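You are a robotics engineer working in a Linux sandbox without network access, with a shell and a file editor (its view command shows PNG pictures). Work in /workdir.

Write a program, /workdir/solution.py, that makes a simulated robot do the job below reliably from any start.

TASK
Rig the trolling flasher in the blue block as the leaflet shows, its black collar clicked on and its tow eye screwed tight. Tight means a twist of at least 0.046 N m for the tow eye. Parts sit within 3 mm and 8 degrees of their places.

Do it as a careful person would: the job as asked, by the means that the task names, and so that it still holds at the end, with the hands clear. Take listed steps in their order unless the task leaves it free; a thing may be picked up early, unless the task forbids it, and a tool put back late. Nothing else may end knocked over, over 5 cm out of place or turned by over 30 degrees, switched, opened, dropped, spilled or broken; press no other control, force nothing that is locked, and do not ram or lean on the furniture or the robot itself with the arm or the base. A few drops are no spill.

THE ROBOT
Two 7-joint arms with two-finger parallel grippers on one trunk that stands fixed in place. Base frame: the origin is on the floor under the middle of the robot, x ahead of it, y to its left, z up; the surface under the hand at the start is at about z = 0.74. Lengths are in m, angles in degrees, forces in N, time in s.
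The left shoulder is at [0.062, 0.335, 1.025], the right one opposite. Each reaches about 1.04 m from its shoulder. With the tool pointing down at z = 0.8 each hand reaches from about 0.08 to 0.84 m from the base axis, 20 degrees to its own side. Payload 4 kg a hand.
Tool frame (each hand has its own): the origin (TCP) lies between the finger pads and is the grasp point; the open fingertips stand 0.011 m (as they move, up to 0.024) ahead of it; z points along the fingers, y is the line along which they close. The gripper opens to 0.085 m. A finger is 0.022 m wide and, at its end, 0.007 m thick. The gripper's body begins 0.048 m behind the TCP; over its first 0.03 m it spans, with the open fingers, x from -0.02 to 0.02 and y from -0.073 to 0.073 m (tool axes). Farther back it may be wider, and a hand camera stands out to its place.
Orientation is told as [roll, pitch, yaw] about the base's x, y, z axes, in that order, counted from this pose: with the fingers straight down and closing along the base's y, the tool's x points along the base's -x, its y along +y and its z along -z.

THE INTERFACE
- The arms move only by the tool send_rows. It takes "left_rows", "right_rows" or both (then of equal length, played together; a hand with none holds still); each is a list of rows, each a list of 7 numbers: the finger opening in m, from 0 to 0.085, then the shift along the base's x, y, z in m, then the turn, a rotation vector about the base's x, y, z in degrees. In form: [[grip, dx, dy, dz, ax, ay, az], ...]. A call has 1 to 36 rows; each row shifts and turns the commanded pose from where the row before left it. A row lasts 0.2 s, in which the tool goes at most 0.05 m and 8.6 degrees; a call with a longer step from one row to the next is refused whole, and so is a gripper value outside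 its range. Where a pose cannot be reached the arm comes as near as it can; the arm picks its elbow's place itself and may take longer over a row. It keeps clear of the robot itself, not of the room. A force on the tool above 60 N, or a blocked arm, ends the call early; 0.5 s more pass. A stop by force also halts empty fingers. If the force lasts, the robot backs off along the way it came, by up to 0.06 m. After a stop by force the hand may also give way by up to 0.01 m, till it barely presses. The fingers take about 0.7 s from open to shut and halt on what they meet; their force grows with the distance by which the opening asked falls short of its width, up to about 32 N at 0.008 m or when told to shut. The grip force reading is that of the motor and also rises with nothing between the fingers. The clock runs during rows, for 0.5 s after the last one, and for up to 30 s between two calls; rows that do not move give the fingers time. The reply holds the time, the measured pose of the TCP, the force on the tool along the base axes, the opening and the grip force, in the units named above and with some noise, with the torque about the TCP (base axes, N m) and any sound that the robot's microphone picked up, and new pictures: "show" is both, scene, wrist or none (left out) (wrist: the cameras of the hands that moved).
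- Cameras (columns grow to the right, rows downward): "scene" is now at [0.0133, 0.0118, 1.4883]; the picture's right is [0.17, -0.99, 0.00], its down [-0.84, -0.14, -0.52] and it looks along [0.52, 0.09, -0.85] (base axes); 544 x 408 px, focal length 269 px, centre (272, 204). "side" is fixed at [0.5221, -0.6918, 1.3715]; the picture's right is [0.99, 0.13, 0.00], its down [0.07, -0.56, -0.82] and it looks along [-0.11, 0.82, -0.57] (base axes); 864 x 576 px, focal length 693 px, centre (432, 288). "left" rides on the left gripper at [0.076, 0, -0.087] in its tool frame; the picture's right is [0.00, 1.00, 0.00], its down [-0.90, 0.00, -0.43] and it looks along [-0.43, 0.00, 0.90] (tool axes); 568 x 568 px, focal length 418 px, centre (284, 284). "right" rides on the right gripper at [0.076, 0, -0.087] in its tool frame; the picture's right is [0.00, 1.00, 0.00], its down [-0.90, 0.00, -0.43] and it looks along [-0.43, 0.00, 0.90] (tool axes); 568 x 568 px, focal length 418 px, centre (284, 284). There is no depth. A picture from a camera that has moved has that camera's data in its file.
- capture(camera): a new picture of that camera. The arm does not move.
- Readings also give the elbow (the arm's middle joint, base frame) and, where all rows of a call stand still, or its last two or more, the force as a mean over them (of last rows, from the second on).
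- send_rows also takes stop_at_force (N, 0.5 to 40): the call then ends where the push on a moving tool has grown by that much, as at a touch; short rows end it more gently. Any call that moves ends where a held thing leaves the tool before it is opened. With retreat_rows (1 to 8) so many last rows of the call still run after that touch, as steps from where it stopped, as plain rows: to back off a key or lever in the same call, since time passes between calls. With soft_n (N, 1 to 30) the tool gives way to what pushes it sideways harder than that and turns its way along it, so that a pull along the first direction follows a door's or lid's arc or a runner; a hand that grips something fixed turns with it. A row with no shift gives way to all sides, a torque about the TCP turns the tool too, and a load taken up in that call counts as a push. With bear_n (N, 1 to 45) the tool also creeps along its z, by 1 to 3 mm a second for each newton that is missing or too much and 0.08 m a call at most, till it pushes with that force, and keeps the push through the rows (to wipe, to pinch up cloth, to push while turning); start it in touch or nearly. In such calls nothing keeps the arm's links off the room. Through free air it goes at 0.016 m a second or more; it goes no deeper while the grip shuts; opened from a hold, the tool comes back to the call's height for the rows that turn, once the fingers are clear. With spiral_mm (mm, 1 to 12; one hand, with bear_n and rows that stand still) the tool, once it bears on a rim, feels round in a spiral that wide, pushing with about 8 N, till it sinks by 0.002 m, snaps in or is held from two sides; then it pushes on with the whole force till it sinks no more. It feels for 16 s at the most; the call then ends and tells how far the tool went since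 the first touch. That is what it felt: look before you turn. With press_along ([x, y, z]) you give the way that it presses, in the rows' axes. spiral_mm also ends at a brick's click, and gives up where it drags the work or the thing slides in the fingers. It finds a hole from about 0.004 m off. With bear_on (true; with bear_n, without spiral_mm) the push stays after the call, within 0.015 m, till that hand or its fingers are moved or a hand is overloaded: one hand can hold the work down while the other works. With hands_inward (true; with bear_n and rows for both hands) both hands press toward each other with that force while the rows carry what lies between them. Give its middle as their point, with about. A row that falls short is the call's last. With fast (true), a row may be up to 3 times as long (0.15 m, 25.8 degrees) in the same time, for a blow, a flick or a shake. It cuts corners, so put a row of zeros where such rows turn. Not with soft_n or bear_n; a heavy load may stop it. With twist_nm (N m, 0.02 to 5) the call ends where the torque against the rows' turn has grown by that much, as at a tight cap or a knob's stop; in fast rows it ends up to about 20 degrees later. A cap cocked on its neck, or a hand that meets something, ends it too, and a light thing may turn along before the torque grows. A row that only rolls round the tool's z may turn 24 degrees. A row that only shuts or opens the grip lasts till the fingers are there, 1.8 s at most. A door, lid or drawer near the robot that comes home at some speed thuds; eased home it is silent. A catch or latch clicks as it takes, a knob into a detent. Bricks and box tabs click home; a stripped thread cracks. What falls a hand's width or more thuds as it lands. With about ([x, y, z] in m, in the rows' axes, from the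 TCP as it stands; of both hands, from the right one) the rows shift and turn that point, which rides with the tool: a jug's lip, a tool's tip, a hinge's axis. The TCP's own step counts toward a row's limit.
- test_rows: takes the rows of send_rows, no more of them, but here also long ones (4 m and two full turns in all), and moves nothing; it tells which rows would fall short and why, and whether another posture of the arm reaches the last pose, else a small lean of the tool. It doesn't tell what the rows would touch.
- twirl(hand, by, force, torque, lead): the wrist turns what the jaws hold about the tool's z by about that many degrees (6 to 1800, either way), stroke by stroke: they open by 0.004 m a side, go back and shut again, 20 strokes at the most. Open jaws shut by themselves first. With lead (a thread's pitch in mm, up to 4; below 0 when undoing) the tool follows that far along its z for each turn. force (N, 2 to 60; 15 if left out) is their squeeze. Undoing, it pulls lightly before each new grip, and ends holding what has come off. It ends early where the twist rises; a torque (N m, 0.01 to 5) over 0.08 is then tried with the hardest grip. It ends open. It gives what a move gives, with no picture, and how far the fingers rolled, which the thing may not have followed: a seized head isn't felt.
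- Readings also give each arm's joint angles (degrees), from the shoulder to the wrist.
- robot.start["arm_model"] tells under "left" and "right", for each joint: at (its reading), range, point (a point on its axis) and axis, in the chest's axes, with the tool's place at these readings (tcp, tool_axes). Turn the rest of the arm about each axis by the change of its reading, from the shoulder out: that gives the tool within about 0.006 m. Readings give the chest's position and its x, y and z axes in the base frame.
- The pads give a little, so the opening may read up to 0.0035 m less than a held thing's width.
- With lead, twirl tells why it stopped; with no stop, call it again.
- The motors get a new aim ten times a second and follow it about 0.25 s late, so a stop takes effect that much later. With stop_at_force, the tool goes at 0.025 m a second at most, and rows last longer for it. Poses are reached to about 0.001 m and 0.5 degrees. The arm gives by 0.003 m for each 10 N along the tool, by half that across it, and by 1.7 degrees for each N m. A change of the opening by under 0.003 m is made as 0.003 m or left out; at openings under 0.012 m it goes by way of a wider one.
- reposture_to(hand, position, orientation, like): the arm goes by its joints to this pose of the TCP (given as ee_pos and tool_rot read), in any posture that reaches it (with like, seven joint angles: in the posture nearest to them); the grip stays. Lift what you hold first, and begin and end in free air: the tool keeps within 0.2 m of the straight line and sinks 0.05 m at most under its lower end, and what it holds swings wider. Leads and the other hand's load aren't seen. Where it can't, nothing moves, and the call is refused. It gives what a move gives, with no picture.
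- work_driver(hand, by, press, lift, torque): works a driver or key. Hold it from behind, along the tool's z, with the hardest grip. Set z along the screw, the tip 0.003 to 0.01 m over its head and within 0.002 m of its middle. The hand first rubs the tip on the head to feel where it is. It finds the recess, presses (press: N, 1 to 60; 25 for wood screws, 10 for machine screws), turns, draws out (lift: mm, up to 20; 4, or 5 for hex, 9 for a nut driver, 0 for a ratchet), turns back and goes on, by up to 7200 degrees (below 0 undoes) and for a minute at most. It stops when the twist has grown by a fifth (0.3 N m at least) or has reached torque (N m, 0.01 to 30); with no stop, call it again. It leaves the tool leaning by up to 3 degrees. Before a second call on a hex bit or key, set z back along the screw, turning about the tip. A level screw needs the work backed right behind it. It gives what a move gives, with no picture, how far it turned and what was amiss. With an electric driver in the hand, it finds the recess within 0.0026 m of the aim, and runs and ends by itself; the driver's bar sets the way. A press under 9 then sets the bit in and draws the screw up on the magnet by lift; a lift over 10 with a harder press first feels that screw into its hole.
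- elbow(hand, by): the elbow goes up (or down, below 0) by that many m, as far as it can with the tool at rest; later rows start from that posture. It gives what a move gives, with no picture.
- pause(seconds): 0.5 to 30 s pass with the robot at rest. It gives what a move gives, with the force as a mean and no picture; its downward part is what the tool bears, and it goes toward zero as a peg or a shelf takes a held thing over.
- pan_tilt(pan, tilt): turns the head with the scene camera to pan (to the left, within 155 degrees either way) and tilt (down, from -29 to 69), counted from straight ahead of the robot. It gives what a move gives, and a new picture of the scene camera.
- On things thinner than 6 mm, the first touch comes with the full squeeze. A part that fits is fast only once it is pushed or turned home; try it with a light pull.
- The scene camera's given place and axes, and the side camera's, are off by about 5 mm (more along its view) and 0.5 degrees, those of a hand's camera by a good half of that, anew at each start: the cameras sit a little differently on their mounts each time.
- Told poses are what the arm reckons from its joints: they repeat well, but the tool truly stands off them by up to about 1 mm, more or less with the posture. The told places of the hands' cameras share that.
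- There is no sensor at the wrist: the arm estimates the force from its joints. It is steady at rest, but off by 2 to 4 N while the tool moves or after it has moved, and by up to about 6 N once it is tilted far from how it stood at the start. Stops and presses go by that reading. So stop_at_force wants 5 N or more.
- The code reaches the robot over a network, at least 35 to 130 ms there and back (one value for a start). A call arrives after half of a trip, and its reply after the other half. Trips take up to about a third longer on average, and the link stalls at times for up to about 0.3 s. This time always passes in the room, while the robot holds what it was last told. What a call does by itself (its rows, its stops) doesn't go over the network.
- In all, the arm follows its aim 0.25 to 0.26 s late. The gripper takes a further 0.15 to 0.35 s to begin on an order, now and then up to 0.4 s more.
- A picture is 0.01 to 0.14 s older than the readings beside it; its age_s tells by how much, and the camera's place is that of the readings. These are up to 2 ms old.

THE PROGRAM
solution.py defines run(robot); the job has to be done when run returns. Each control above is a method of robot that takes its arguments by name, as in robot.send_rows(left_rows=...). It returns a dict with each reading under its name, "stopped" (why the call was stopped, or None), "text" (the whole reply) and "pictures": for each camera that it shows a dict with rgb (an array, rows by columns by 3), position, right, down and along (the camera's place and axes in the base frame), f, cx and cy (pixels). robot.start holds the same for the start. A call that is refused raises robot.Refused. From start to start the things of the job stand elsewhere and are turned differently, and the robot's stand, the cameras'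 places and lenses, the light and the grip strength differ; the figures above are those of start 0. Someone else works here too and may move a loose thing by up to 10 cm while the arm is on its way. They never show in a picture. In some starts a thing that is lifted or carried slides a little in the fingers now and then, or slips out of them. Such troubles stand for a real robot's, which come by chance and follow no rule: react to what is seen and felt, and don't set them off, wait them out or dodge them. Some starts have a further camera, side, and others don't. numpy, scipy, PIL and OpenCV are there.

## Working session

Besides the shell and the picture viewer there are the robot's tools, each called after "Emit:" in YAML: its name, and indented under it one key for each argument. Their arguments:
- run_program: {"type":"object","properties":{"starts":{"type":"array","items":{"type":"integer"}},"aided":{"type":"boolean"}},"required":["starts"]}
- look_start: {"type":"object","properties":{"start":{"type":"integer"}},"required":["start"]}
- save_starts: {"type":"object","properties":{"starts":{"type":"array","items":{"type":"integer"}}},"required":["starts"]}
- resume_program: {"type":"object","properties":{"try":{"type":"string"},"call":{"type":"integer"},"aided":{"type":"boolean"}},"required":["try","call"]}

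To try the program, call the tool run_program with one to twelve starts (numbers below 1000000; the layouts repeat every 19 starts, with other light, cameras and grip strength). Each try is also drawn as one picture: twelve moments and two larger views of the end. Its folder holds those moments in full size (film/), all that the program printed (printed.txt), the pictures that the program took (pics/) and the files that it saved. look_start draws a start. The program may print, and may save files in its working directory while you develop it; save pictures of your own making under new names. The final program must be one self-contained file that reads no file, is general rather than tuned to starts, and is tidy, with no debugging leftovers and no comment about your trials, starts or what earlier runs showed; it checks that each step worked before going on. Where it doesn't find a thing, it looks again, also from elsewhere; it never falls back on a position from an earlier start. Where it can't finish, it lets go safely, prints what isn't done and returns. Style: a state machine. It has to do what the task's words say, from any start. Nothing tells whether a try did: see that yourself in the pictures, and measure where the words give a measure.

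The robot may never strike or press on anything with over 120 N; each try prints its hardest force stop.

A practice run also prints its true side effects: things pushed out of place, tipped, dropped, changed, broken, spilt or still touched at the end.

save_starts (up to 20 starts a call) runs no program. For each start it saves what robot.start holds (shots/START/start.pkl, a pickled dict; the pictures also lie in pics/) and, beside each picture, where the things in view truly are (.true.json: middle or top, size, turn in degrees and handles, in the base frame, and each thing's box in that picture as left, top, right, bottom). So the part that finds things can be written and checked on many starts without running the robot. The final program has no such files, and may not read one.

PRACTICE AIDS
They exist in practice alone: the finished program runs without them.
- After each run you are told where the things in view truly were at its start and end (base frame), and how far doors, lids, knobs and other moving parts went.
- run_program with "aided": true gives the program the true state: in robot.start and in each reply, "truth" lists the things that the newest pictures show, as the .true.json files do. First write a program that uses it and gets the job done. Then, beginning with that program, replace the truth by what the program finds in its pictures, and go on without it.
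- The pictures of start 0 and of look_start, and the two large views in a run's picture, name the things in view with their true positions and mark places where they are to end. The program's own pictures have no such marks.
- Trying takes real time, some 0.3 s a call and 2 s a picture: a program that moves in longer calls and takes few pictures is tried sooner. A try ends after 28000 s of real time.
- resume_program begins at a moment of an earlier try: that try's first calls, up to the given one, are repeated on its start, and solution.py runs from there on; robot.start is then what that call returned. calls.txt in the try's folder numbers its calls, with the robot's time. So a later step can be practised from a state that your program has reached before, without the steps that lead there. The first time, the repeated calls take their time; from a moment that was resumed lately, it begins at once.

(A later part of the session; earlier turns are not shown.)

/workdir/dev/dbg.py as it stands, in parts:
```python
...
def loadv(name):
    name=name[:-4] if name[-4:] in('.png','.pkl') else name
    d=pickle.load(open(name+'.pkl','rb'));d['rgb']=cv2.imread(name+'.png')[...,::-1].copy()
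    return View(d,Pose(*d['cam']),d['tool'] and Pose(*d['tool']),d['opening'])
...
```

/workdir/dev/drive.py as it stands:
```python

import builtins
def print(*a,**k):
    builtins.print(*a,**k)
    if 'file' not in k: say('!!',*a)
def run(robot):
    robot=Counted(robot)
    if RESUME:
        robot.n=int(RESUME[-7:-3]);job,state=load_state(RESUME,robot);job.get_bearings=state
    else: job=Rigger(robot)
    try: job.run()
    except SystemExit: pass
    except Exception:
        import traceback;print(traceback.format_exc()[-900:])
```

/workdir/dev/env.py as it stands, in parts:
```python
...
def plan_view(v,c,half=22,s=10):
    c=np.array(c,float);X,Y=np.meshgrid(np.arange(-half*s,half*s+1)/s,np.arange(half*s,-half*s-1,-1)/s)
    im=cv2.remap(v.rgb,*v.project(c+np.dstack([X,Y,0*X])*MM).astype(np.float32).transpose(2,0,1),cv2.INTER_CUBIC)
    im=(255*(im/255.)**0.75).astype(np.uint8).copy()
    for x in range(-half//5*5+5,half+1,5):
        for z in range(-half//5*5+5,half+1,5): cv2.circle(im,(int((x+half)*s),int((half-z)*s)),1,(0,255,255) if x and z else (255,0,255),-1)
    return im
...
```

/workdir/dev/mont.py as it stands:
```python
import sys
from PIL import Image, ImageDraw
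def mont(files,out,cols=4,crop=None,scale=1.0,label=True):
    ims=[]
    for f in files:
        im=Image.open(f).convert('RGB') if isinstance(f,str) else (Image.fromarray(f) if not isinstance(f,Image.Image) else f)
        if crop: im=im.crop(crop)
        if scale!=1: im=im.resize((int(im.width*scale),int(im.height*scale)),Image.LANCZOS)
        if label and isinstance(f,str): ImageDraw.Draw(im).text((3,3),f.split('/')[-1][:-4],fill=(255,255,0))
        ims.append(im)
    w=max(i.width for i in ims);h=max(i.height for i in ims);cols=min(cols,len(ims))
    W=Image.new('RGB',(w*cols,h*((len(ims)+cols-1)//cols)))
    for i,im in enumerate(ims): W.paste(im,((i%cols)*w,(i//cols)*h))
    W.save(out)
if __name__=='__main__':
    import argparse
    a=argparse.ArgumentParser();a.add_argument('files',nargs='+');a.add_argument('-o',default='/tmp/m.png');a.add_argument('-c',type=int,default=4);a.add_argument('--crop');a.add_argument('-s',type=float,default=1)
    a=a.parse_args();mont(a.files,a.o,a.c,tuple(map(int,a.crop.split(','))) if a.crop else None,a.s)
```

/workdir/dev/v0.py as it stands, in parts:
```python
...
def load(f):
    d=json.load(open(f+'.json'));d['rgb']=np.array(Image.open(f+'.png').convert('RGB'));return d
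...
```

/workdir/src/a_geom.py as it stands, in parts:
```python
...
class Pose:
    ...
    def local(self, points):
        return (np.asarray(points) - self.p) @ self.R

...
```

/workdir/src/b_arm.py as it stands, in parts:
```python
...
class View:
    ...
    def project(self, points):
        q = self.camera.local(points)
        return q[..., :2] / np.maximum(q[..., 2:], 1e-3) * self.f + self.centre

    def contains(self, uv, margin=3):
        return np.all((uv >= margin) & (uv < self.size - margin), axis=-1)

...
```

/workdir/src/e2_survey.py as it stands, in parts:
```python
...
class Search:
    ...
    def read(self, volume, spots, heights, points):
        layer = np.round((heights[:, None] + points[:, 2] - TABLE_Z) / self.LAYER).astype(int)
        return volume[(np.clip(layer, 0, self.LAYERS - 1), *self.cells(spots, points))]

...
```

View /tmp/m.png

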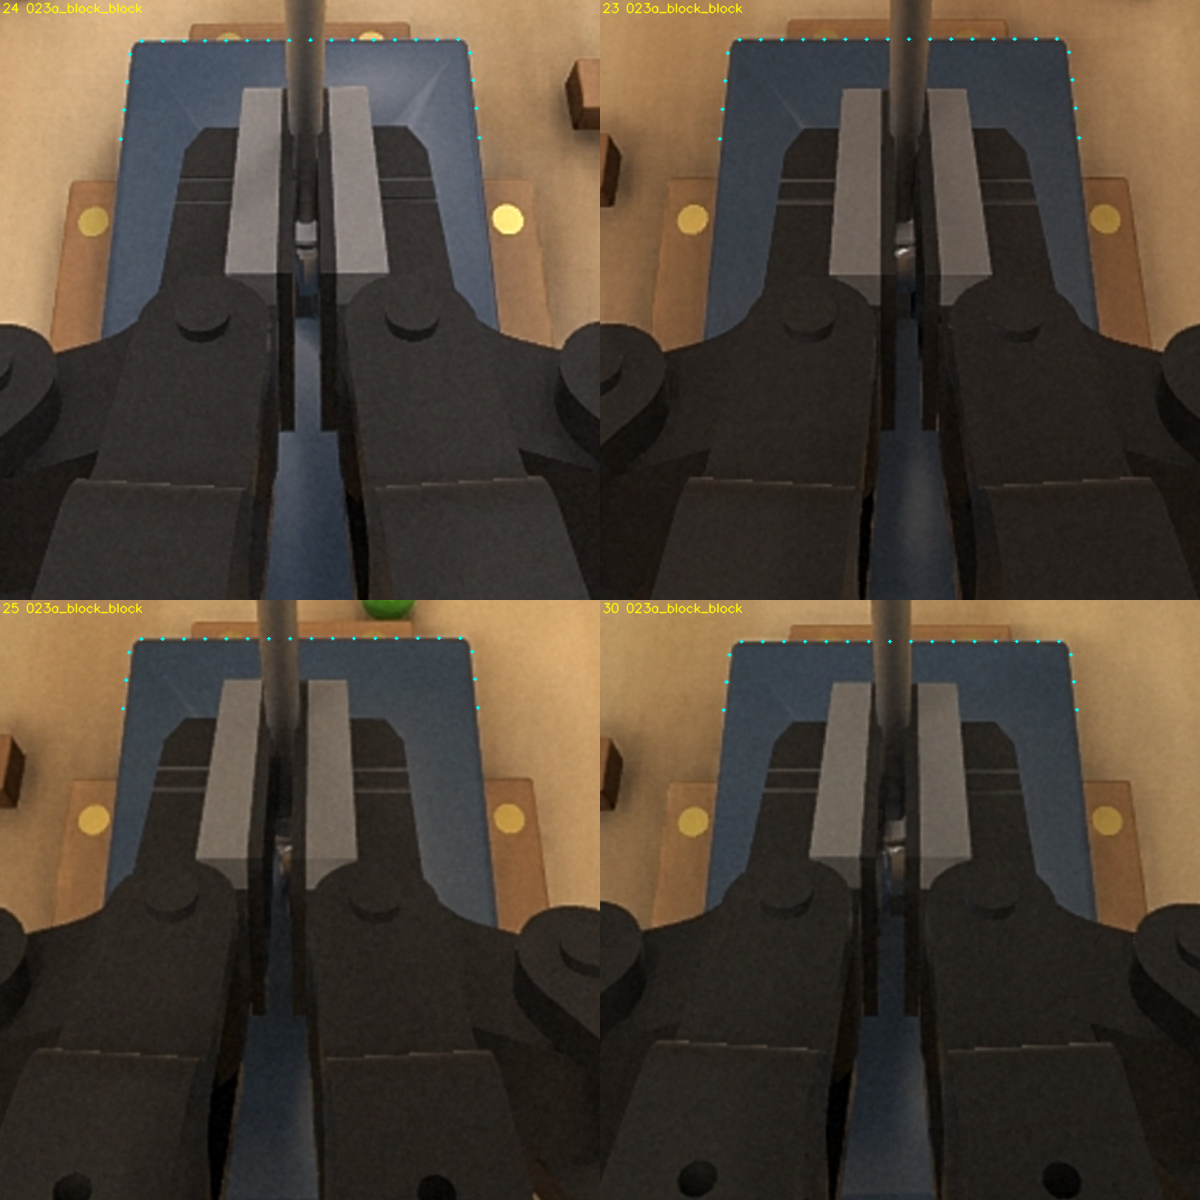

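```bash
cd /workdir && for s in 19 20 21 22 23 25 26 27 28 29 30; do echo "-- $s"; awk '/== ck .* (draw_back|next_part) [01] shaft/ && n>0 {exit} /    in /{n++; print}' runs/019_start$s/log.txt | sed -E 's/.* o [0-9.]+ (\[[^]]*\]).*/\1/' | tr -d '\n' | tr -s ' ' | cut -c1-400; echo; done; python3 - <<'E'
exec(open('/workdir/dev/env.py').read())
for s in range(19,31):
    f=sorted(glob.glob('runs/019_start%d/v*a_located_shaft.fit'%s))[0];n,p,R,_=pickle.load(open(f,'rb'))
    print(s,'roll %.1f'%np.degrees(np.arcsin(R[2,1])),'pitch %.1f'%np.degrees(np.arcsin(R[2,2])),p.round(4))
E
grep -h -A3 "shut" runs/014_start0/printed.txt | head -12 | cut -c1-200
```

```text
-- 19
[ 0.2 0.3 -1. ][-0.3 0.3 -0.7][-0.5 -0.7 -0.5][-0.5 -0.4 -0.7][ 0.8 -0.5 -1. ][-0.3 3. 1.4][ 0.3 -2.9 1.5][ 0. -0.6 -0.9][-0.1 -0.3 -1.2][-0.5 -0.9 -1.3][ -0.1 -0.5 -18.8]

-- 20
[ 0.1 -0.6 -1.6][-0.1 0.8 0.6][ 0.5 -1.5 -1.8][-0.3 -1.1 -1.7][1.1 0.6 0.4][0.6 3.4 0.5][ 0. -2.1 -1.6][-0.2 -0. -1.9][0.4 1. 0.7][ 0.2 -0.7 -1.9][-0.3 -0.7 -1.7][ 0.3 -1. -2. ][0. 2.6 0.4][ 0.5 -2. -2.1][ 0. -0.2 -2. ][0.4 1.1 0.5][ 0. -1.3 -2.3][ -0.3 -0.3 -19.8]

-- 21
[-0. -0. -0.9][ 0.7 0.7 -0.8][ 0.5 -0.3 -0.9][-0. -0.2 -0.9][ 0.6 1.3 -0.7][ 0.3 1. -1.1][ 0.8 -2.4 1.3][ 0.1 -0.4 -18.3]

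-- 22
[-0. 0.4 -1.8][ 0.1 1.7 -1.7][-0.1 -1.6 -0. ][-0.1 1. -2. ][ 0.7 0.9 -2. ][-0. 1.7 -2. ][ 0.3 -3.1 -0.2][ 0.2 1. -2. ][-0.2 1.9 -1.8][ 0.2 -1.4 0.3][-0.5 0.7 -2.2][ 0. 0.8 -2.2][ 0.1 1.9 -2.2][ 0.2 -2.7 0.3][-0.4 0.6 -2.5][ 0.1 2. -19.7]

-- 23
[-0.5 0.6 -1.6][ 0.4 1.6 -1.3][ 0.4 -1.4 0.3][-0.1 0.5 -1.7][ 0.5 0.9 -1.6][ 0. 2.2 -1.6][-0.5 -3. 0.4][-0.1 0.8 -1.7][ 0.2 1.7 -1.7][ 0.2 -1.4 0.4][-0.6 0.9 -2.2][ 0.4 1.3 -1.7][ 0.4 2. -1.8][ 0.1 -2.6 0.4][-0.2 1.2 -1.9][ 0.5 1.5 -1.8][-0. -1.5 0.5][-0. 1. -1.8][ 0.7 1.3 -2. ][ 0.1 2. -2.1][-0.6 -2.6 0.4]

-- 25
[-0.2 0.9 -1.2][ 0.1 1.4 -1.3][-0.1 -0.8 1. ][ -0.5 1.1 -18.9]

-- 26
[ 0.2 -0.9 -0.7][0.1 1. 1.4][ 0.1 -0.9 -0.8][-0.1 -0.7 -0.8][ 0.1 -1. -0.9][-0.1 2.7 1.4][ 0.3 -1.6 -1.2][ 0.5 -0.6 -1. ][0.3 1.5 1.4][ 0.1 -1.4 -1.1][-0.7 0.1 -8.3][ 0.6 -0.1 -7.5][-0.1 0.8 -6.2][ 0.5 -2.7 1.2][ -0.1 -1. -18.7]

-- 27
[0.3 0. 0.7][0.6 1.2 2.1][-0. -1.1 0.4][-0. 0.4 0.7][0.8 0. 0.6][0.1 2.6 3. ][-0. -2.7 2.7][ 0. -0. 0.3][ 0.3 1.2 -7.3][-0.7 -0. 2.2][-1. -0.3 1.9][0.7 0.4 1.7][0.3 4.1 0.9][ 0.2 -1.9 2.1][0.4 0.7 1.5][0.2 1.8 1.1][-0.4 -1.1 2. ][-0.4 0.4 1.4][1.2 0.6 1.4][0.4 3.9 0.7][ 0.3 -1.5 2.2]

-- 28
[ -0.2 0.3 -19.6]

-- 29
[ 0.5 -0.5 -2.3][ 0.4 1.7 -6.9][ 0.1 -1.3 -0.4][-0.5 0.2 -0.7][ 0.7 1.2 -7.4][-0.1 1.7 -7.6][-0.1 -2.7 0.3][ 0.2 -0.1 -7.5][-0.6 -0. -7.4][ 0.1 -0.9 -8.5][-0.6 -0.3 -8.6][ 0.4 -1.4 -18.9]

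-- 30
[ 0.1 0.3 -1.6][ 0.2 1.2 -18.8]

19 roll 1.2 pitch 0.2 [0.4499 0.1852 0.7723]
20 roll 1.3 pitch 0.2 [0.4493 0.1347 0.7723]
21 roll 1.0 pitch -0.1 [0.4486 0.0853 0.7722]
22 roll 1.6 pitch 0.1 [0.4497 0.0356 0.7718]
23 roll 0.9 pitch -0.0 [0.3502 0.0347 0.7724]
24 roll 1.2 pitch -0.1 [0.3992 0.1849 0.7726]
25 roll 1.0 pitch 0.1 [0.3996 0.0853 0.7724]
26 roll 1.2 pitch 0.3 [0.3489 0.1348 0.7717]
27 roll 1.1 pitch 0.0 [0.3503 0.0338 0.7728]
28 roll 1.1 pitch -0.0 [0.4997 0.0858 0.7721]
29 roll 0.7 pitch 0.3 [0.4491 0.1849 0.7715]
30 roll 1.0 pitch -0.1 [0.4491 0.0344 0.7722]
    shut l t 33.4 [0.4496 0.132  0.7878] [-90 -32] F [-0.7, -0.7, 0.7] o 0.004 elb 1.29 [-0.2 -0.4  0.1]  
#002 held shaft [0.0027 0.     0.0164] lean 122.1 yaw -180.0 d [0. 0. 0.] rot [0. 0. 0.] share 0.00
== ck 16 stand_shaft 0 shaft
    [reposture_to left] [42.0, 41.0, -1.0, 85.0, 24.0, 79.0, 37.0]
--
    shut r t 94.0 [0.451  0.294  0.7827] [19 53] F [1.0, 0.4, 4.2] o 0.018 elb 1.22 [0.3 0.1 0.5]  
#006 held keel weight [-0.0067  0.      0.0191] lean 127.6 yaw 70.8 d [-0.1  0.  -0. ] rot [ 0.2 -0.5  0.2] share 0.66
== ck 47 thread 1 keel weight
    [reposture_to right] [66.0, 24.0, -1.0, 105.0, 73.0, 44.0, -110.0]
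--
    shut l t 157.3 [ 0.6197 -0.0578  0.7827] [-92  52] F [1.4, -1.5, 1.3] o 0.0132 elb 1.21 [0.2 0.2 0.4]  
#012 held green bead [-0.0079 -0.      0.0211] lean 127.6 yaw -179.8 d [ 0.3 -0.  -0.5] rot [-0.  -0.5 -0.1] share 0.91
```

```bash
cd /workdir && python3 - <<'E'
exec(open('/workdir/dev/env.py').read())
ims=[]
for s,B in ((24,(.475,.06)),(23,(.425,-.09)),(27,(.425,-.09)),(29,(.525,.06))):
    for f in sorted(glob.glob('runs/019_start%d/v021?_located_shaft.png'%s)):
        v=loadv(f);c=np.r_[B,.78]
        print(s,v.project(c).round(),v.camera.local(c)[2].round(3))
        ims.append(plan_view(v,c,half=12,s=12))
mont(ims,'/tmp/m.png',4)
E
```

```text
24 [-252.    3.] 0.081
24 [-47.  56.] 0.071
23 [-228.   13.] 0.083
23 [-28.  71.] 0.072
27 [-248.    8.] 0.081
27 [-49.  73.] 0.07
29 [-256.   16.] 0.083
29 [-66.  75.] 0.072
```

View /tmp/m.png

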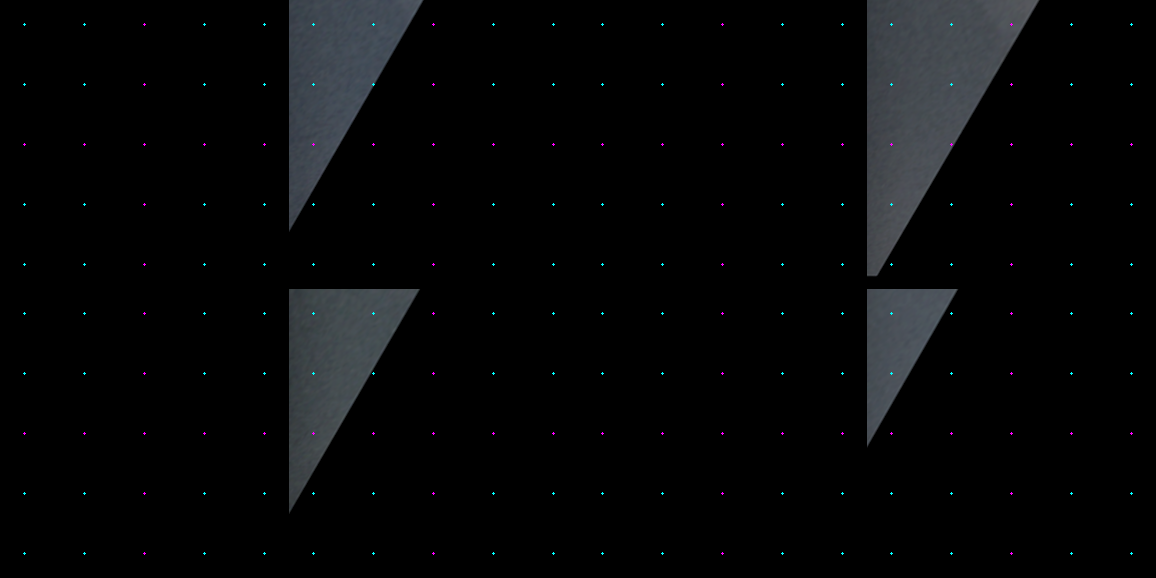

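```bash
cd /workdir && python3 - <<'E'
exec(open('/workdir/dev/env.py').read())
ims=[]
for f in sorted(glob.glob('runs/00[2-9]_start0/*.pkl')):
    try: v=loadv(f)
    except Exception as e: continue
    c=np.array([.525,.06,.78]);u=v.project(c);d=v.camera.local(c)[2]
    if v.contains(u,20) and d<.22 and not v.covered[int(u[1]),int(u[0])]:
        im=plan_view(v,c,half=12,s=10);cv2.putText(im,f[5:8]+f[15:-4],(2,12),0,.4,(255,255,0));ims.append(im)
print(len(ims));mont(ims[:10],'/tmp/m.png',5)
E
```

```text
12
```

View /tmp/m.png

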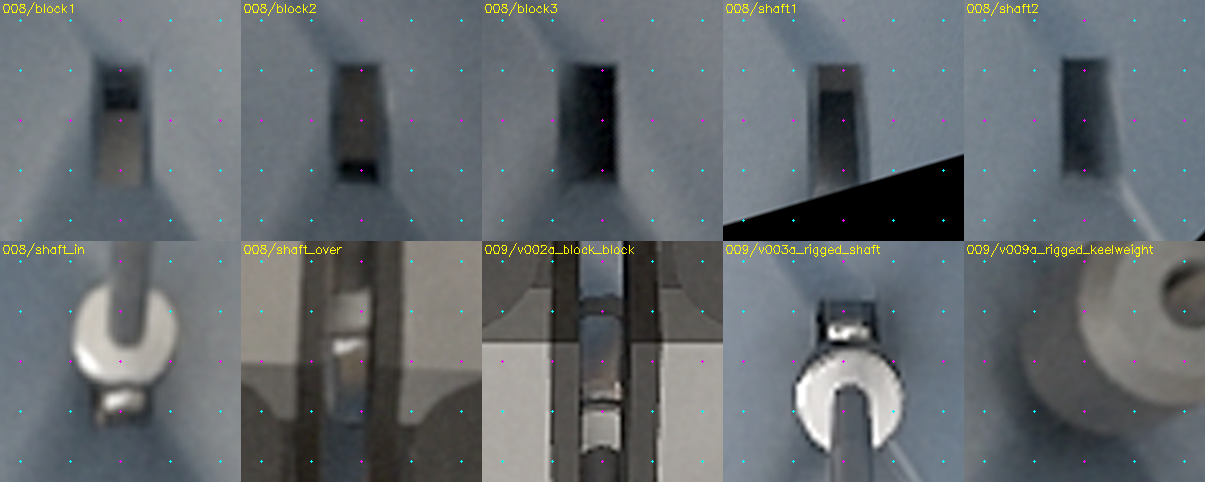

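```bash
cd /workdir; for s in 19 21; do awk '/== ck .* thread 5 collar/{p=1} /next_part 6/{if(p)exit} p' runs/019_start$s/log.txt | cut -c1-175 | sed 's/(left hand): the force//;s/(right hand): the force//'; done; grep -c snap runs/019_start*/log.txt | tr '\n' ' '; grep -h heard runs/019_start*/log.txt | grep -v '!!' | sed -E 's/.*(heard[^]]*).*/\1/' | sort | uniq -c
```

```text
== ck 251 thread 5 collar t 626.6
#098 shaft rod [0.5297 0.0605 0.9845] lean 1.2 yaw 89.9 d [ 4.2 -0.2 -0. ] rot [ 0.1  1.1 -0. ] share 0.959 TRUE err [0.2 0.5 0. ] tilt 1 yaw -90.0
#099 slid collar [-0.0083 -0.      0.0202] lean 127.3 yaw -80.8 d [ 0.2 -0.  -0.2] rot [-0.  -0.4 -0. ] share 0.890 TRUE err [-0.3  1.1  0.4] tilt 1 yaw -111.0
#100 held collar [-0.0084  0.      0.0203] lean 127.5 yaw -80.8 d [ 0.1 -0.  -0. ] rot [-0.  -0.2 -0. ] share 0.897 TRUE err [-0.3  1.1  0.2] tilt 1 yaw -111.0
    settled l t 641.1 [0.5268 0.0707 1.0118] [-70  52] F [0.6, -0.2, -0.2] o 0.0257 [ 0.1 -0.1 -0. ]  
    lowered to 209.0: -0.4 short l t 644.0 [0.5262 0.0709 0.9934] [-70  52] F [0.6, -0.4, -0.1] o 0.0257   
#101 entered collar [0.5295 0.0606 0.9743] lean 1.2 yaw 5.2  share 0.000 TRUE err [-0.5  0.6  0.8] tilt 1 yaw -111.0
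== ck 261 seat 5 collar t 645.0
    lowered to 78.4: 1.1 short l t 651.0 [0.524  0.0712 0.8643] [-70  52] F [-0.1, -0.1, -2.0] o 0.0257   
    lowered to 55.4: 15.1 short l t 654.8 [0.5236 0.0703 0.8553] [-70  52] F [0.6, -0.1, -0.6] o 0.0251  stopped in row 7   
    lowered to 55.4: 15.4 short l t 659.9 [0.5246 0.0715 0.8555] [-70  53] F [0.9, -0.3, -0.8] o 0.0251  stopped in row 8   
    lowered to 55.4: 7.3 short l t 669.6 [0.5229 0.0709 0.8476] [-70  52] F [0.5, -0.6, 0.6] o 0.0251  stopped in row 14  
== ck 273 press_collar 5 collar t 671.2
    touch l t 678.8 [0.522  0.073  0.8553] [-70  52] F [-0.5, 0.1, 0.9] o 0.0173 [0.1 0.1 2.3] stopped in row 13  
#102 touch collar [0.5264 0.0604 0.8261] lean 1.3 yaw 4.9  share 0.000 TRUE err [-0.6  0.4 -2.3] tilt 0 yaw -111.0
    press l t 681.1 [0.5219 0.0724 0.855 ] [-70  52] F [-0.5, 0.7, 4.0] o 0.0173 [-0.  -0.5  2. ]  
    press l t 682.2 [0.5224 0.0715 0.8547] [-70  52] F [-1.1, 1.0, 7.1] o 0.0173 [ 0.5 -1.4  1.7]  
    press l t 683.4 [0.5225 0.071  0.8546] [-70  52] F [-1.2, 1.2, 9.0] o 0.0173 [ 0.6 -1.9  1.6]  
    touch l t 691.9 [0.5226 0.0723 0.855 ] [-70  52] F [-0.1, -0.5, 1.3] o 0.0173 [ 0.7 -0.6  2. ] stopped in row 13  
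#103 touch collar [0.5264 0.0604 0.8261] lean 1.3 yaw 4.9  share 0.000 TRUE err [ 0.4 -0.6 -1.3] tilt 0 yaw -111.0
    press l t 694.0 [0.5225 0.0718 0.8551] [-70  52] F [-0.3, 0.0, 3.8] o 0.0173 [ 0.6 -1.1  2.1]  
    press l t 695.2 [0.5232 0.0712 0.8547] [-70  52] F [-0.6, 0.3, 6.9] o 0.0173 [ 1.3 -1.7  1.7]  
    press l t 696.4 [0.5235 0.0707 0.8546] [-70  52] F [-1.1, 0.7, 8.6] o 0.0173 [ 1.6 -2.2  1.6]  
    touch l t 704.9 [0.5219 0.0724 0.8551] [-70  52] F [0.8, 0.2, 1.6] o 0.0173 [-0.  -0.5  2.1] stopped in row 13  
#104 touch collar [0.5264 0.0604 0.8261] lean 1.3 yaw 4.9  share 0.000 TRUE err [ 1.4  0.4 -2.3] tilt 1 yaw -111.0
    press l t 707.0 [0.5227 0.0722 0.8548] [-70  52] F [0.5, 0.0, 4.7] o 0.0173 [ 0.8 -0.7  1.8]  
    press l t 708.2 [0.5232 0.0713 0.8547] [-70  52] F [0.1, 0.2, 7.5] o 0.0173 [ 1.3 -1.6  1.7]  
    press l t 709.4 [0.5238 0.0708 0.8546] [-70  52] F [-0.2, 0.8, 9.1] o 0.0173 [ 1.9 -2.1  1.6]  
!! The collar was pressed home, but no click was heard.
== ck 301 draw_back 5 collar t 711.8
#105 rigged collar [0.5249 0.0598 0.8256] lean 1.6 yaw 4.9 d [-1.5 -0.6 -0.5] rot [ 0.2  0.2 -0. ] share 0.625 TRUE err [ 0.9 -0.2 -2.8] tilt 0 yaw -110.0
== ck 183 thread 5 collar t 419.0
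#061 shaft rod [ 0.5255 -0.0387  0.9862] lean 0.4 yaw 90.2 d [ 1.2 -2.   0. ] rot [0.6 0.3 0. ] share 0.941 TRUE err [-0.2  1.   1.7] tilt 0 yaw 90.0
#062 slid collar [-0.0088 -0.      0.0209] lean 128.0 yaw -99.6 d [ 0.1 -0.  -0. ] rot [ 0.  -0.   0.1] share 0.893 
#063 held collar [-0.0088 -0.      0.0209] lean 128.0 yaw -99.6 d [ 0.1 -0.  -0. ] rot [ 0.  -0.1  0. ] share 0.895 
    settled l t 431.6 [ 0.5236 -0.0275  1.0144] [-80  52] F [-1.4, 0.3, 0.7] o 0.0257 [-0.1  0.3  0.2]  
    lowered to 209.0: -0.6 short l t 434.8 [ 0.5242 -0.0274  0.9956] [-80  52] F [-1.2, 0.1, 1.7] o 0.0257   
#064 entered collar [ 0.526  -0.0384  0.9758] lean 0.5 yaw 25.0  share 0.000 
== ck 192 seat 5 collar t 435.8
    lowered to 78.4: 0.8 short l t 441.8 [ 0.5234 -0.0278  0.8664] [-80  52] F [-0.9, -0.3, 2.2] o 0.0257   
    lowered to 55.4: 5.5 short l t 449.1 [ 0.5235 -0.0284  0.8481] [-80  52] F [-1.1, -0.7, 1.6] o 0.0257  stopped in row 15  
== ck 197 press_collar 5 collar t 450.7
    touch l t 459.9 [ 0.5232 -0.0261  0.8547] [-80  52] F [-3.0, -1.3, 8.5] o 0.0163 [1.  0.  0.1]  
#065 touch collar [ 0.5245 -0.0392  0.8278] lean 0.4 yaw 25.0  share 0.000 
    press l t 462.0 [ 0.5229 -0.0271  0.8545] [-80  53] F [-3.2, -0.6, 10.3] o 0.0163 [ 0.7 -1.  -0.1]  
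    touch l t 470.3 [ 0.5227 -0.0263  0.8548] [-80  52] F [-2.7, 0.3, 6.7] o 0.0163 [ 0.5 -0.2  0.2]  
#066 touch collar [ 0.5245 -0.0392  0.8278] lean 0.4 yaw 25.0  share 0.000 
    press l t 472.5 [ 0.523  -0.0277  0.8546] [-80  52] F [-3.1, 1.0, 9.4] o 0.0163 [ 0.8 -1.6 -0. ]  
    touch l t 481.0 [ 0.5226 -0.0266  0.8545] [-80  52] F [-1.8, 0.8, 8.8] o 0.0163 [ 0.4 -0.5 -0.1]  
#067 touch collar [ 0.5245 -0.0392  0.8278] lean 0.4 yaw 25.0  share 0.000 
    press l t 483.2 [ 0.5231 -0.027   0.8544] [-80  52] F [-2.3, 1.1, 9.9] o 0.0163 [ 0.9 -0.9 -0.2]  
!! The collar was pressed home, but no click was heard.
== ck 220 draw_back 5 collar t 485.7
#068 rigged collar [ 0.5249 -0.0392  0.8284] lean 0.2 yaw 25.0 d [ 0.5 -0.   0.6] rot [ 0.2 -0.2 -0. ] share 0.600 
runs/019_start19/log.txt:0 runs/019_start20/log.txt:0 runs/019_start21/log.txt:0 runs/019_start22/log.txt:0 runs/019_start23/log.txt:0 runs/019_start24/log.txt:0 runs/019_start25/log.txt:0 runs/019_start26/log.txt:0 runs/019_start27/log.txt:0 runs/019_start28/log.txt:0 runs/019_start29/log.txt:0 runs/019_start30/log.txt:0       1 heard: thud | fingers rolled: 210.0 | strokes: 2
      5 heard: thud'
      1 heard: thud, thud'
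```

```bash
cd /workdir && for s in 21 23; do awk '/== ck .* next_part 17/{p=1} /not to be seen/{if(p)exit} p' runs/019_start$s/log.txt | grep -v survey| cut -c1-250 | head -42 ; done
```

```text
== ck 504 next_part 17 green bead t 1102.0
== ck 504 approach 17 tow eye t 1102.0
#148 located tow eye [ 0.4437 -0.2752  0.765 ] lean 92.6 yaw 52.3 d [ 0.8 -0.5  0.6] rot [2.6 3.  0.8] share 0.812 
== ck 509 approach 17 tow eye t 1117.8
== ck 509 take 17 tow eye t 1117.8
    shut r t 1127.0 [ 0.4484 -0.2788  0.7844] [-38  -8] F [0.4, 2.5, -0.2] o 0.0127 [-0.3  0.2  0.2]  
#149 slid tow eye [-0.0024 -0.0001  0.0194] lean 96.8 yaw -90.2 d [ 0.7 -0.1 -0.7] rot [-0.   1.3 -0.1] share 0.719 
#150 held tow eye [-0.0029 -0.0001  0.0199] lean 95.9 yaw -90.2 d [ 0.2 -0.1 -0.2] rot [ 0.   0.4 -0.1] share 0.705 
== ck 514 set_down 17 tow eye t 1128.8
    set down r t 1148.1 [0.4777 0.1012 0.7787] [-5 62] F [2.5, -3.0, 1.8] o 0.0127 [-0.1  0.1 -0.5] stopped in row 13 (right hand): the forc 
== ck 522 approach 17 tow eye t 1151.0
#151 located tow eye [0.4926 0.1001 0.7656] lean 0.1 yaw -0.5 d [-3.   0.5  0.6] rot [  0.1   0.1 -86.2] share 0.580 
== ck 529 approach 17 tow eye t 1166.5
== ck 529 take 17 tow eye t 1166.5
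    shut r t 1176.4 [0.4927 0.1001 0.7866] [0 0] F [0.3, 1.8, -0.9] o 0.0127 [0.1 0.1 0.8]  
#152 slid tow eye [ 0.0005 -0.0001  0.0209] lean 174.3 yaw 0.2 d [ 0.5 -0.1 -0.2] rot [-0.4 -5.9  0.1] share 0.525 
#153 held tow eye [-0.0001 -0.0002  0.0209] lean 177.8 yaw -0.1 d [-0.1 -0.2 -0.1] rot [-0.3  2.  -0.1] share 0.478 
== ck 534 start_eye 17 tow eye t 1178.2
#154 shaft rod [ 0.5299 -0.0389  0.9861] lean 1.6 yaw 90.2 d [ 5.6 -2.2 -0.1] rot [ 0.6  1.5 -0. ] share 0.649 TRUE err [-1.1  0.9  1.6] tilt 1 yaw 90.0
#155 slid tow eye [ 0.0014 -0.0001  0.0203] lean 167.7 yaw 0.6 d [ 1.5  0.1 -0.6] rot [ -0.1 -14.4   0.6] share 0.639 
#156 held tow eye [ 0.0014 -0.0001  0.0203] lean 167.7 yaw 0.6 d [ 1.5  0.1 -0.6] rot [ -0.1 -14.4   0.6] share 0.639 
    lowered to 215.0: 4.1 short r t 1191.8 [ 0.5314 -0.0384  1.0093] [32 -1] F [0.0, 1.0, 4.9] o 0.0127   
#157 ontip tow eye [ 0.532  -0.0376  0.989 ] lean 13.6 yaw 31.8  share 0.000 
== ck 543 tighten 17 tow eye t 1192.7
    [REFUSED twirl] the controller broke the call off; the robot may have moved {'hand': 'right', 'by': 900, 'force': 25, 'torque': 0.07, 'lead': 0.7}
!! Step 18: the controller broke the call off; the robot may have moved.
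== ck 543 recover 17 tow eye t 1192.7
== ck 583 next_part 17 tow eye t 1322.4
== ck 723 next_part 17 green bead t 1608.7
== ck 723 approach 17 tow eye t 1608.7
#195 located tow eye [ 0.5145 -0.2342  0.7639] lean 86.6 yaw 94.6 d [-0.   0.9 -1.8] rot [91.5 -5.4 19. ] share 0.726 
== ck 727 approach 17 tow eye t 1624.2
== ck 727 take 17 tow eye t 1624.2
    shut r t 1637.1 [ 0.5204 -0.2335  0.7845] [ 4 -8] F [-0.6, 2.0, 0.3] o 0.0128 [-0.5  0.3  0.3]  
#196 slid tow eye [-0.003   0.      0.0209] lean 93.2 yaw -90.3 d [ 0.   0.  -0.3] rot [-0.1 -8.2  0.1] share 0.750 
#197 held tow eye [-0.003   0.      0.0209] lean 93.2 yaw -90.3 d [ 0.   0.  -0.3] rot [-0.1 -8.2  0.1] share 0.750 
== ck 734 set_down 17 tow eye t 1638.9
    set down r t 1652.2 [0.3031 0.0131 0.7857] [ 5 -2] F [-0.1, 1.8, -0.2] o 0.0128 [-0.1 -0.2  0.1] stopped in row 13 (right hand): the forc 
== ck 741 approach 17 tow eye t 1655.3
#198 located tow eye [0.3012 0.0133 0.7654] lean 90.5 yaw 91.5 d [1.9 0.5 0.9] rot [-4.6  1.3 -3.1] share 0.796 
== ck 744 approach 17 tow eye t 1661.7
== ck 744 take 17 tow eye t 1661.7
    shut r t 1671.9 [0.3106 0.0139 0.7843] [  2 -16] F [0.5, 2.7, -0.5] o 0.0128 [ 0.1  0.3 -0.7]  
#199 slid tow eye [-0.0033 -0.0001  0.0204] lean 103.3 yaw -90.3 d [ 0.5 -0.1 -0.3] rot [-0.  -2.1 -0.2] share 0.724 
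#200 held tow eye [-0.0036 -0.0001  0.0206] lean 103.2 yaw -90.4 d [ 0.3 -0.1 -0.1] rot [-0.  -2.2 -0.3] share 0.677 
== ck 749 set_down 17 tow eye t 1673.7
    set down r t 1692.9 [0.4589 0.05   0.7803] [-8 62] F [0.6, 2.5, 1.8] o 0.0128 [-0.2  0.3  0.9] stopped in row 11 (right hand): the forc 
== ck 758 approach 17 tow eye t 1695.9
#201 located tow eye [0.4744 0.0474 0.764 ] lean 0.1 yaw -0.6 d [-2.1 -0.4 -1. ] rot [ -0.2   0.  -83.6] share 0.574 
== ck 765 approach 17 tow eye t 1712.6
== ck 765 take 17 tow eye t 1712.6
    shut r t 1726.2 [0.4741 0.0477 0.7851] [-1  0] F [0.1, 0.9, -1.2] o 0.0128 [-0.3  0.2  0.9]  
#202 slid tow eye [-0.0002 -0.0001  0.0211] lean 169.2 yaw -0.3 d [-0.6 -0.1  0.1] rot [ -0.2 -10.9  -0.1] share 0.615 
#203 held tow eye [-0.0002 -0.0001  0.0211] lean 169.2 yaw -0.3 d [-0.6 -0.1  0.1] rot [ -0.2 -10.9  -0.1] share 0.615 
== ck 772 start_eye 17 tow eye t 1728.0
#204 shaft rod [ 0.43   -0.0903  0.9851] lean 1.3 yaw 90.0 d [ 5.2  0.6 -0. ] rot [-0.2  1.4 -0. ] share 0.808 TRUE err [ 0.6 -0.9  0.6] tilt 1 yaw 90.0
#205 slid tow eye [ 0.0003 -0.0002  0.0223] lean 156.5 yaw -0.7 d [ 0.5 -0.1  1.2] rot [ -0.3 -12.7  -0.4] share 0.565 
#206 held tow eye [-0.0001 -0.0002  0.021 ] lean 168.2 yaw -0.2 d [ 0.1 -0.1 -0.2] rot [-0.6 -0.9 -0. ] share 0.608 
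    lowered to 215.0: 6.9 short r t 1742.8 [ 0.4331 -0.0886  1.0117] [33 -1] F [0.2, 1.9, 0.2] o 0.0128  stopped in row 11 (right hand): the forc 
#207 ontip tow eye [ 0.4324 -0.0887  0.9907] lean 13.1 yaw 33.6  share 0.000 
== ck 782 tighten 17 tow eye t 1743.8
    [STOP 783] the grip shut on nothing [0.061, 0.335, 1.446] [0.167, -0.2081, 1.413]
    [783 t=1767.7] ['heard: thud']
    twirl r t 1767.7 [ 0.4323 -0.0883  1.0093] [ 3 -2] F [0.3, 2.4, -0.2] o 0.0  the grip shut on nothing heard: thud | fingers rolled: 210.0 | strokes: 2
    [STOP 784] the jaws are shut, and hold nothing [0.061, 0.335, 1.446] [0.167, -0.2081, 1.413]
    twirl r t 1769.8 [ 0.4323 -0.0883  1.0093] [ 3 -2] F [0.2, 2.4, -0.2] o 0.0  the jaws are shut, and hold nothing fingers rolled: 0.0 | strokes: 0
    [STOP 785] the jaws are shut, and hold nothing [0.061, 0.335, 1.446] [0.167, -0.2081, 1.413]
    twirl r t 1771.9 [ 0.4323 -0.0883  1.0093] [ 3 -2] F [0.2, 2.4, -0.2] o 0.0  the jaws are shut, and hold nothing fingers rolled: 0.0 | strokes: 0
    [STOP 786] the jaws are shut, and hold nothing [0.061, 0.335, 1.446] [0.167, -0.2081, 1.413]
    twirl r t 1774.0 [ 0.4323 -0.0883  1.0093] [ 3 -2] F [0.3, 2.4, -0.2] o 0.0  the jaws are shut, and hold nothing fingers rolled: 0.0 | strokes: 0
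```

```bash
cd /workdir; wc -l src/*.py dev/*.py; cat mk.sh
```

```text
   124 src/a_geom.py
   320 src/b_arm.py
   322 src/c_shapes.py
   156 src/d_world.py
   202 src/e2_survey.py
   173 src/e_motion.py
    80 src/f_grasp.py
   634 src/g_job.py
    16 dev/collect.py
    83 dev/dbg.py
    14 dev/drive.py
    14 dev/e1.py
    22 dev/e2.py
    18 dev/e3.py
    29 dev/e4.py
    25 dev/e5.py
    47 dev/e6.py
     9 dev/e7.py
    43 dev/env.py
    31 dev/kd.py
    33 dev/kin.py
    54 dev/kinlib.py
    13 dev/kinsim.py
    38 dev/lib0.py
    18 dev/mont.py
    19 dev/show.py
    17 dev/teye.py
    12 dev/teye2.py
     8 dev/tgrasp.py
    15 dev/tri.py
    19 dev/tsurvey.py
    31 dev/v0.py
  2639 total
#!/bin/bash
# usage: mk.sh [UNTIL] [RESUME file]
cd /workdir
(cat src/*.py dev/dbg.py; echo "UNTIL=${1:-99};RESUME='${2:+/workdir/$2}'"; cat ${DRIVE:-dev/drive.py}) > solution.py
python3 -c "exec(open('/workdir/solution.py').read())"
```

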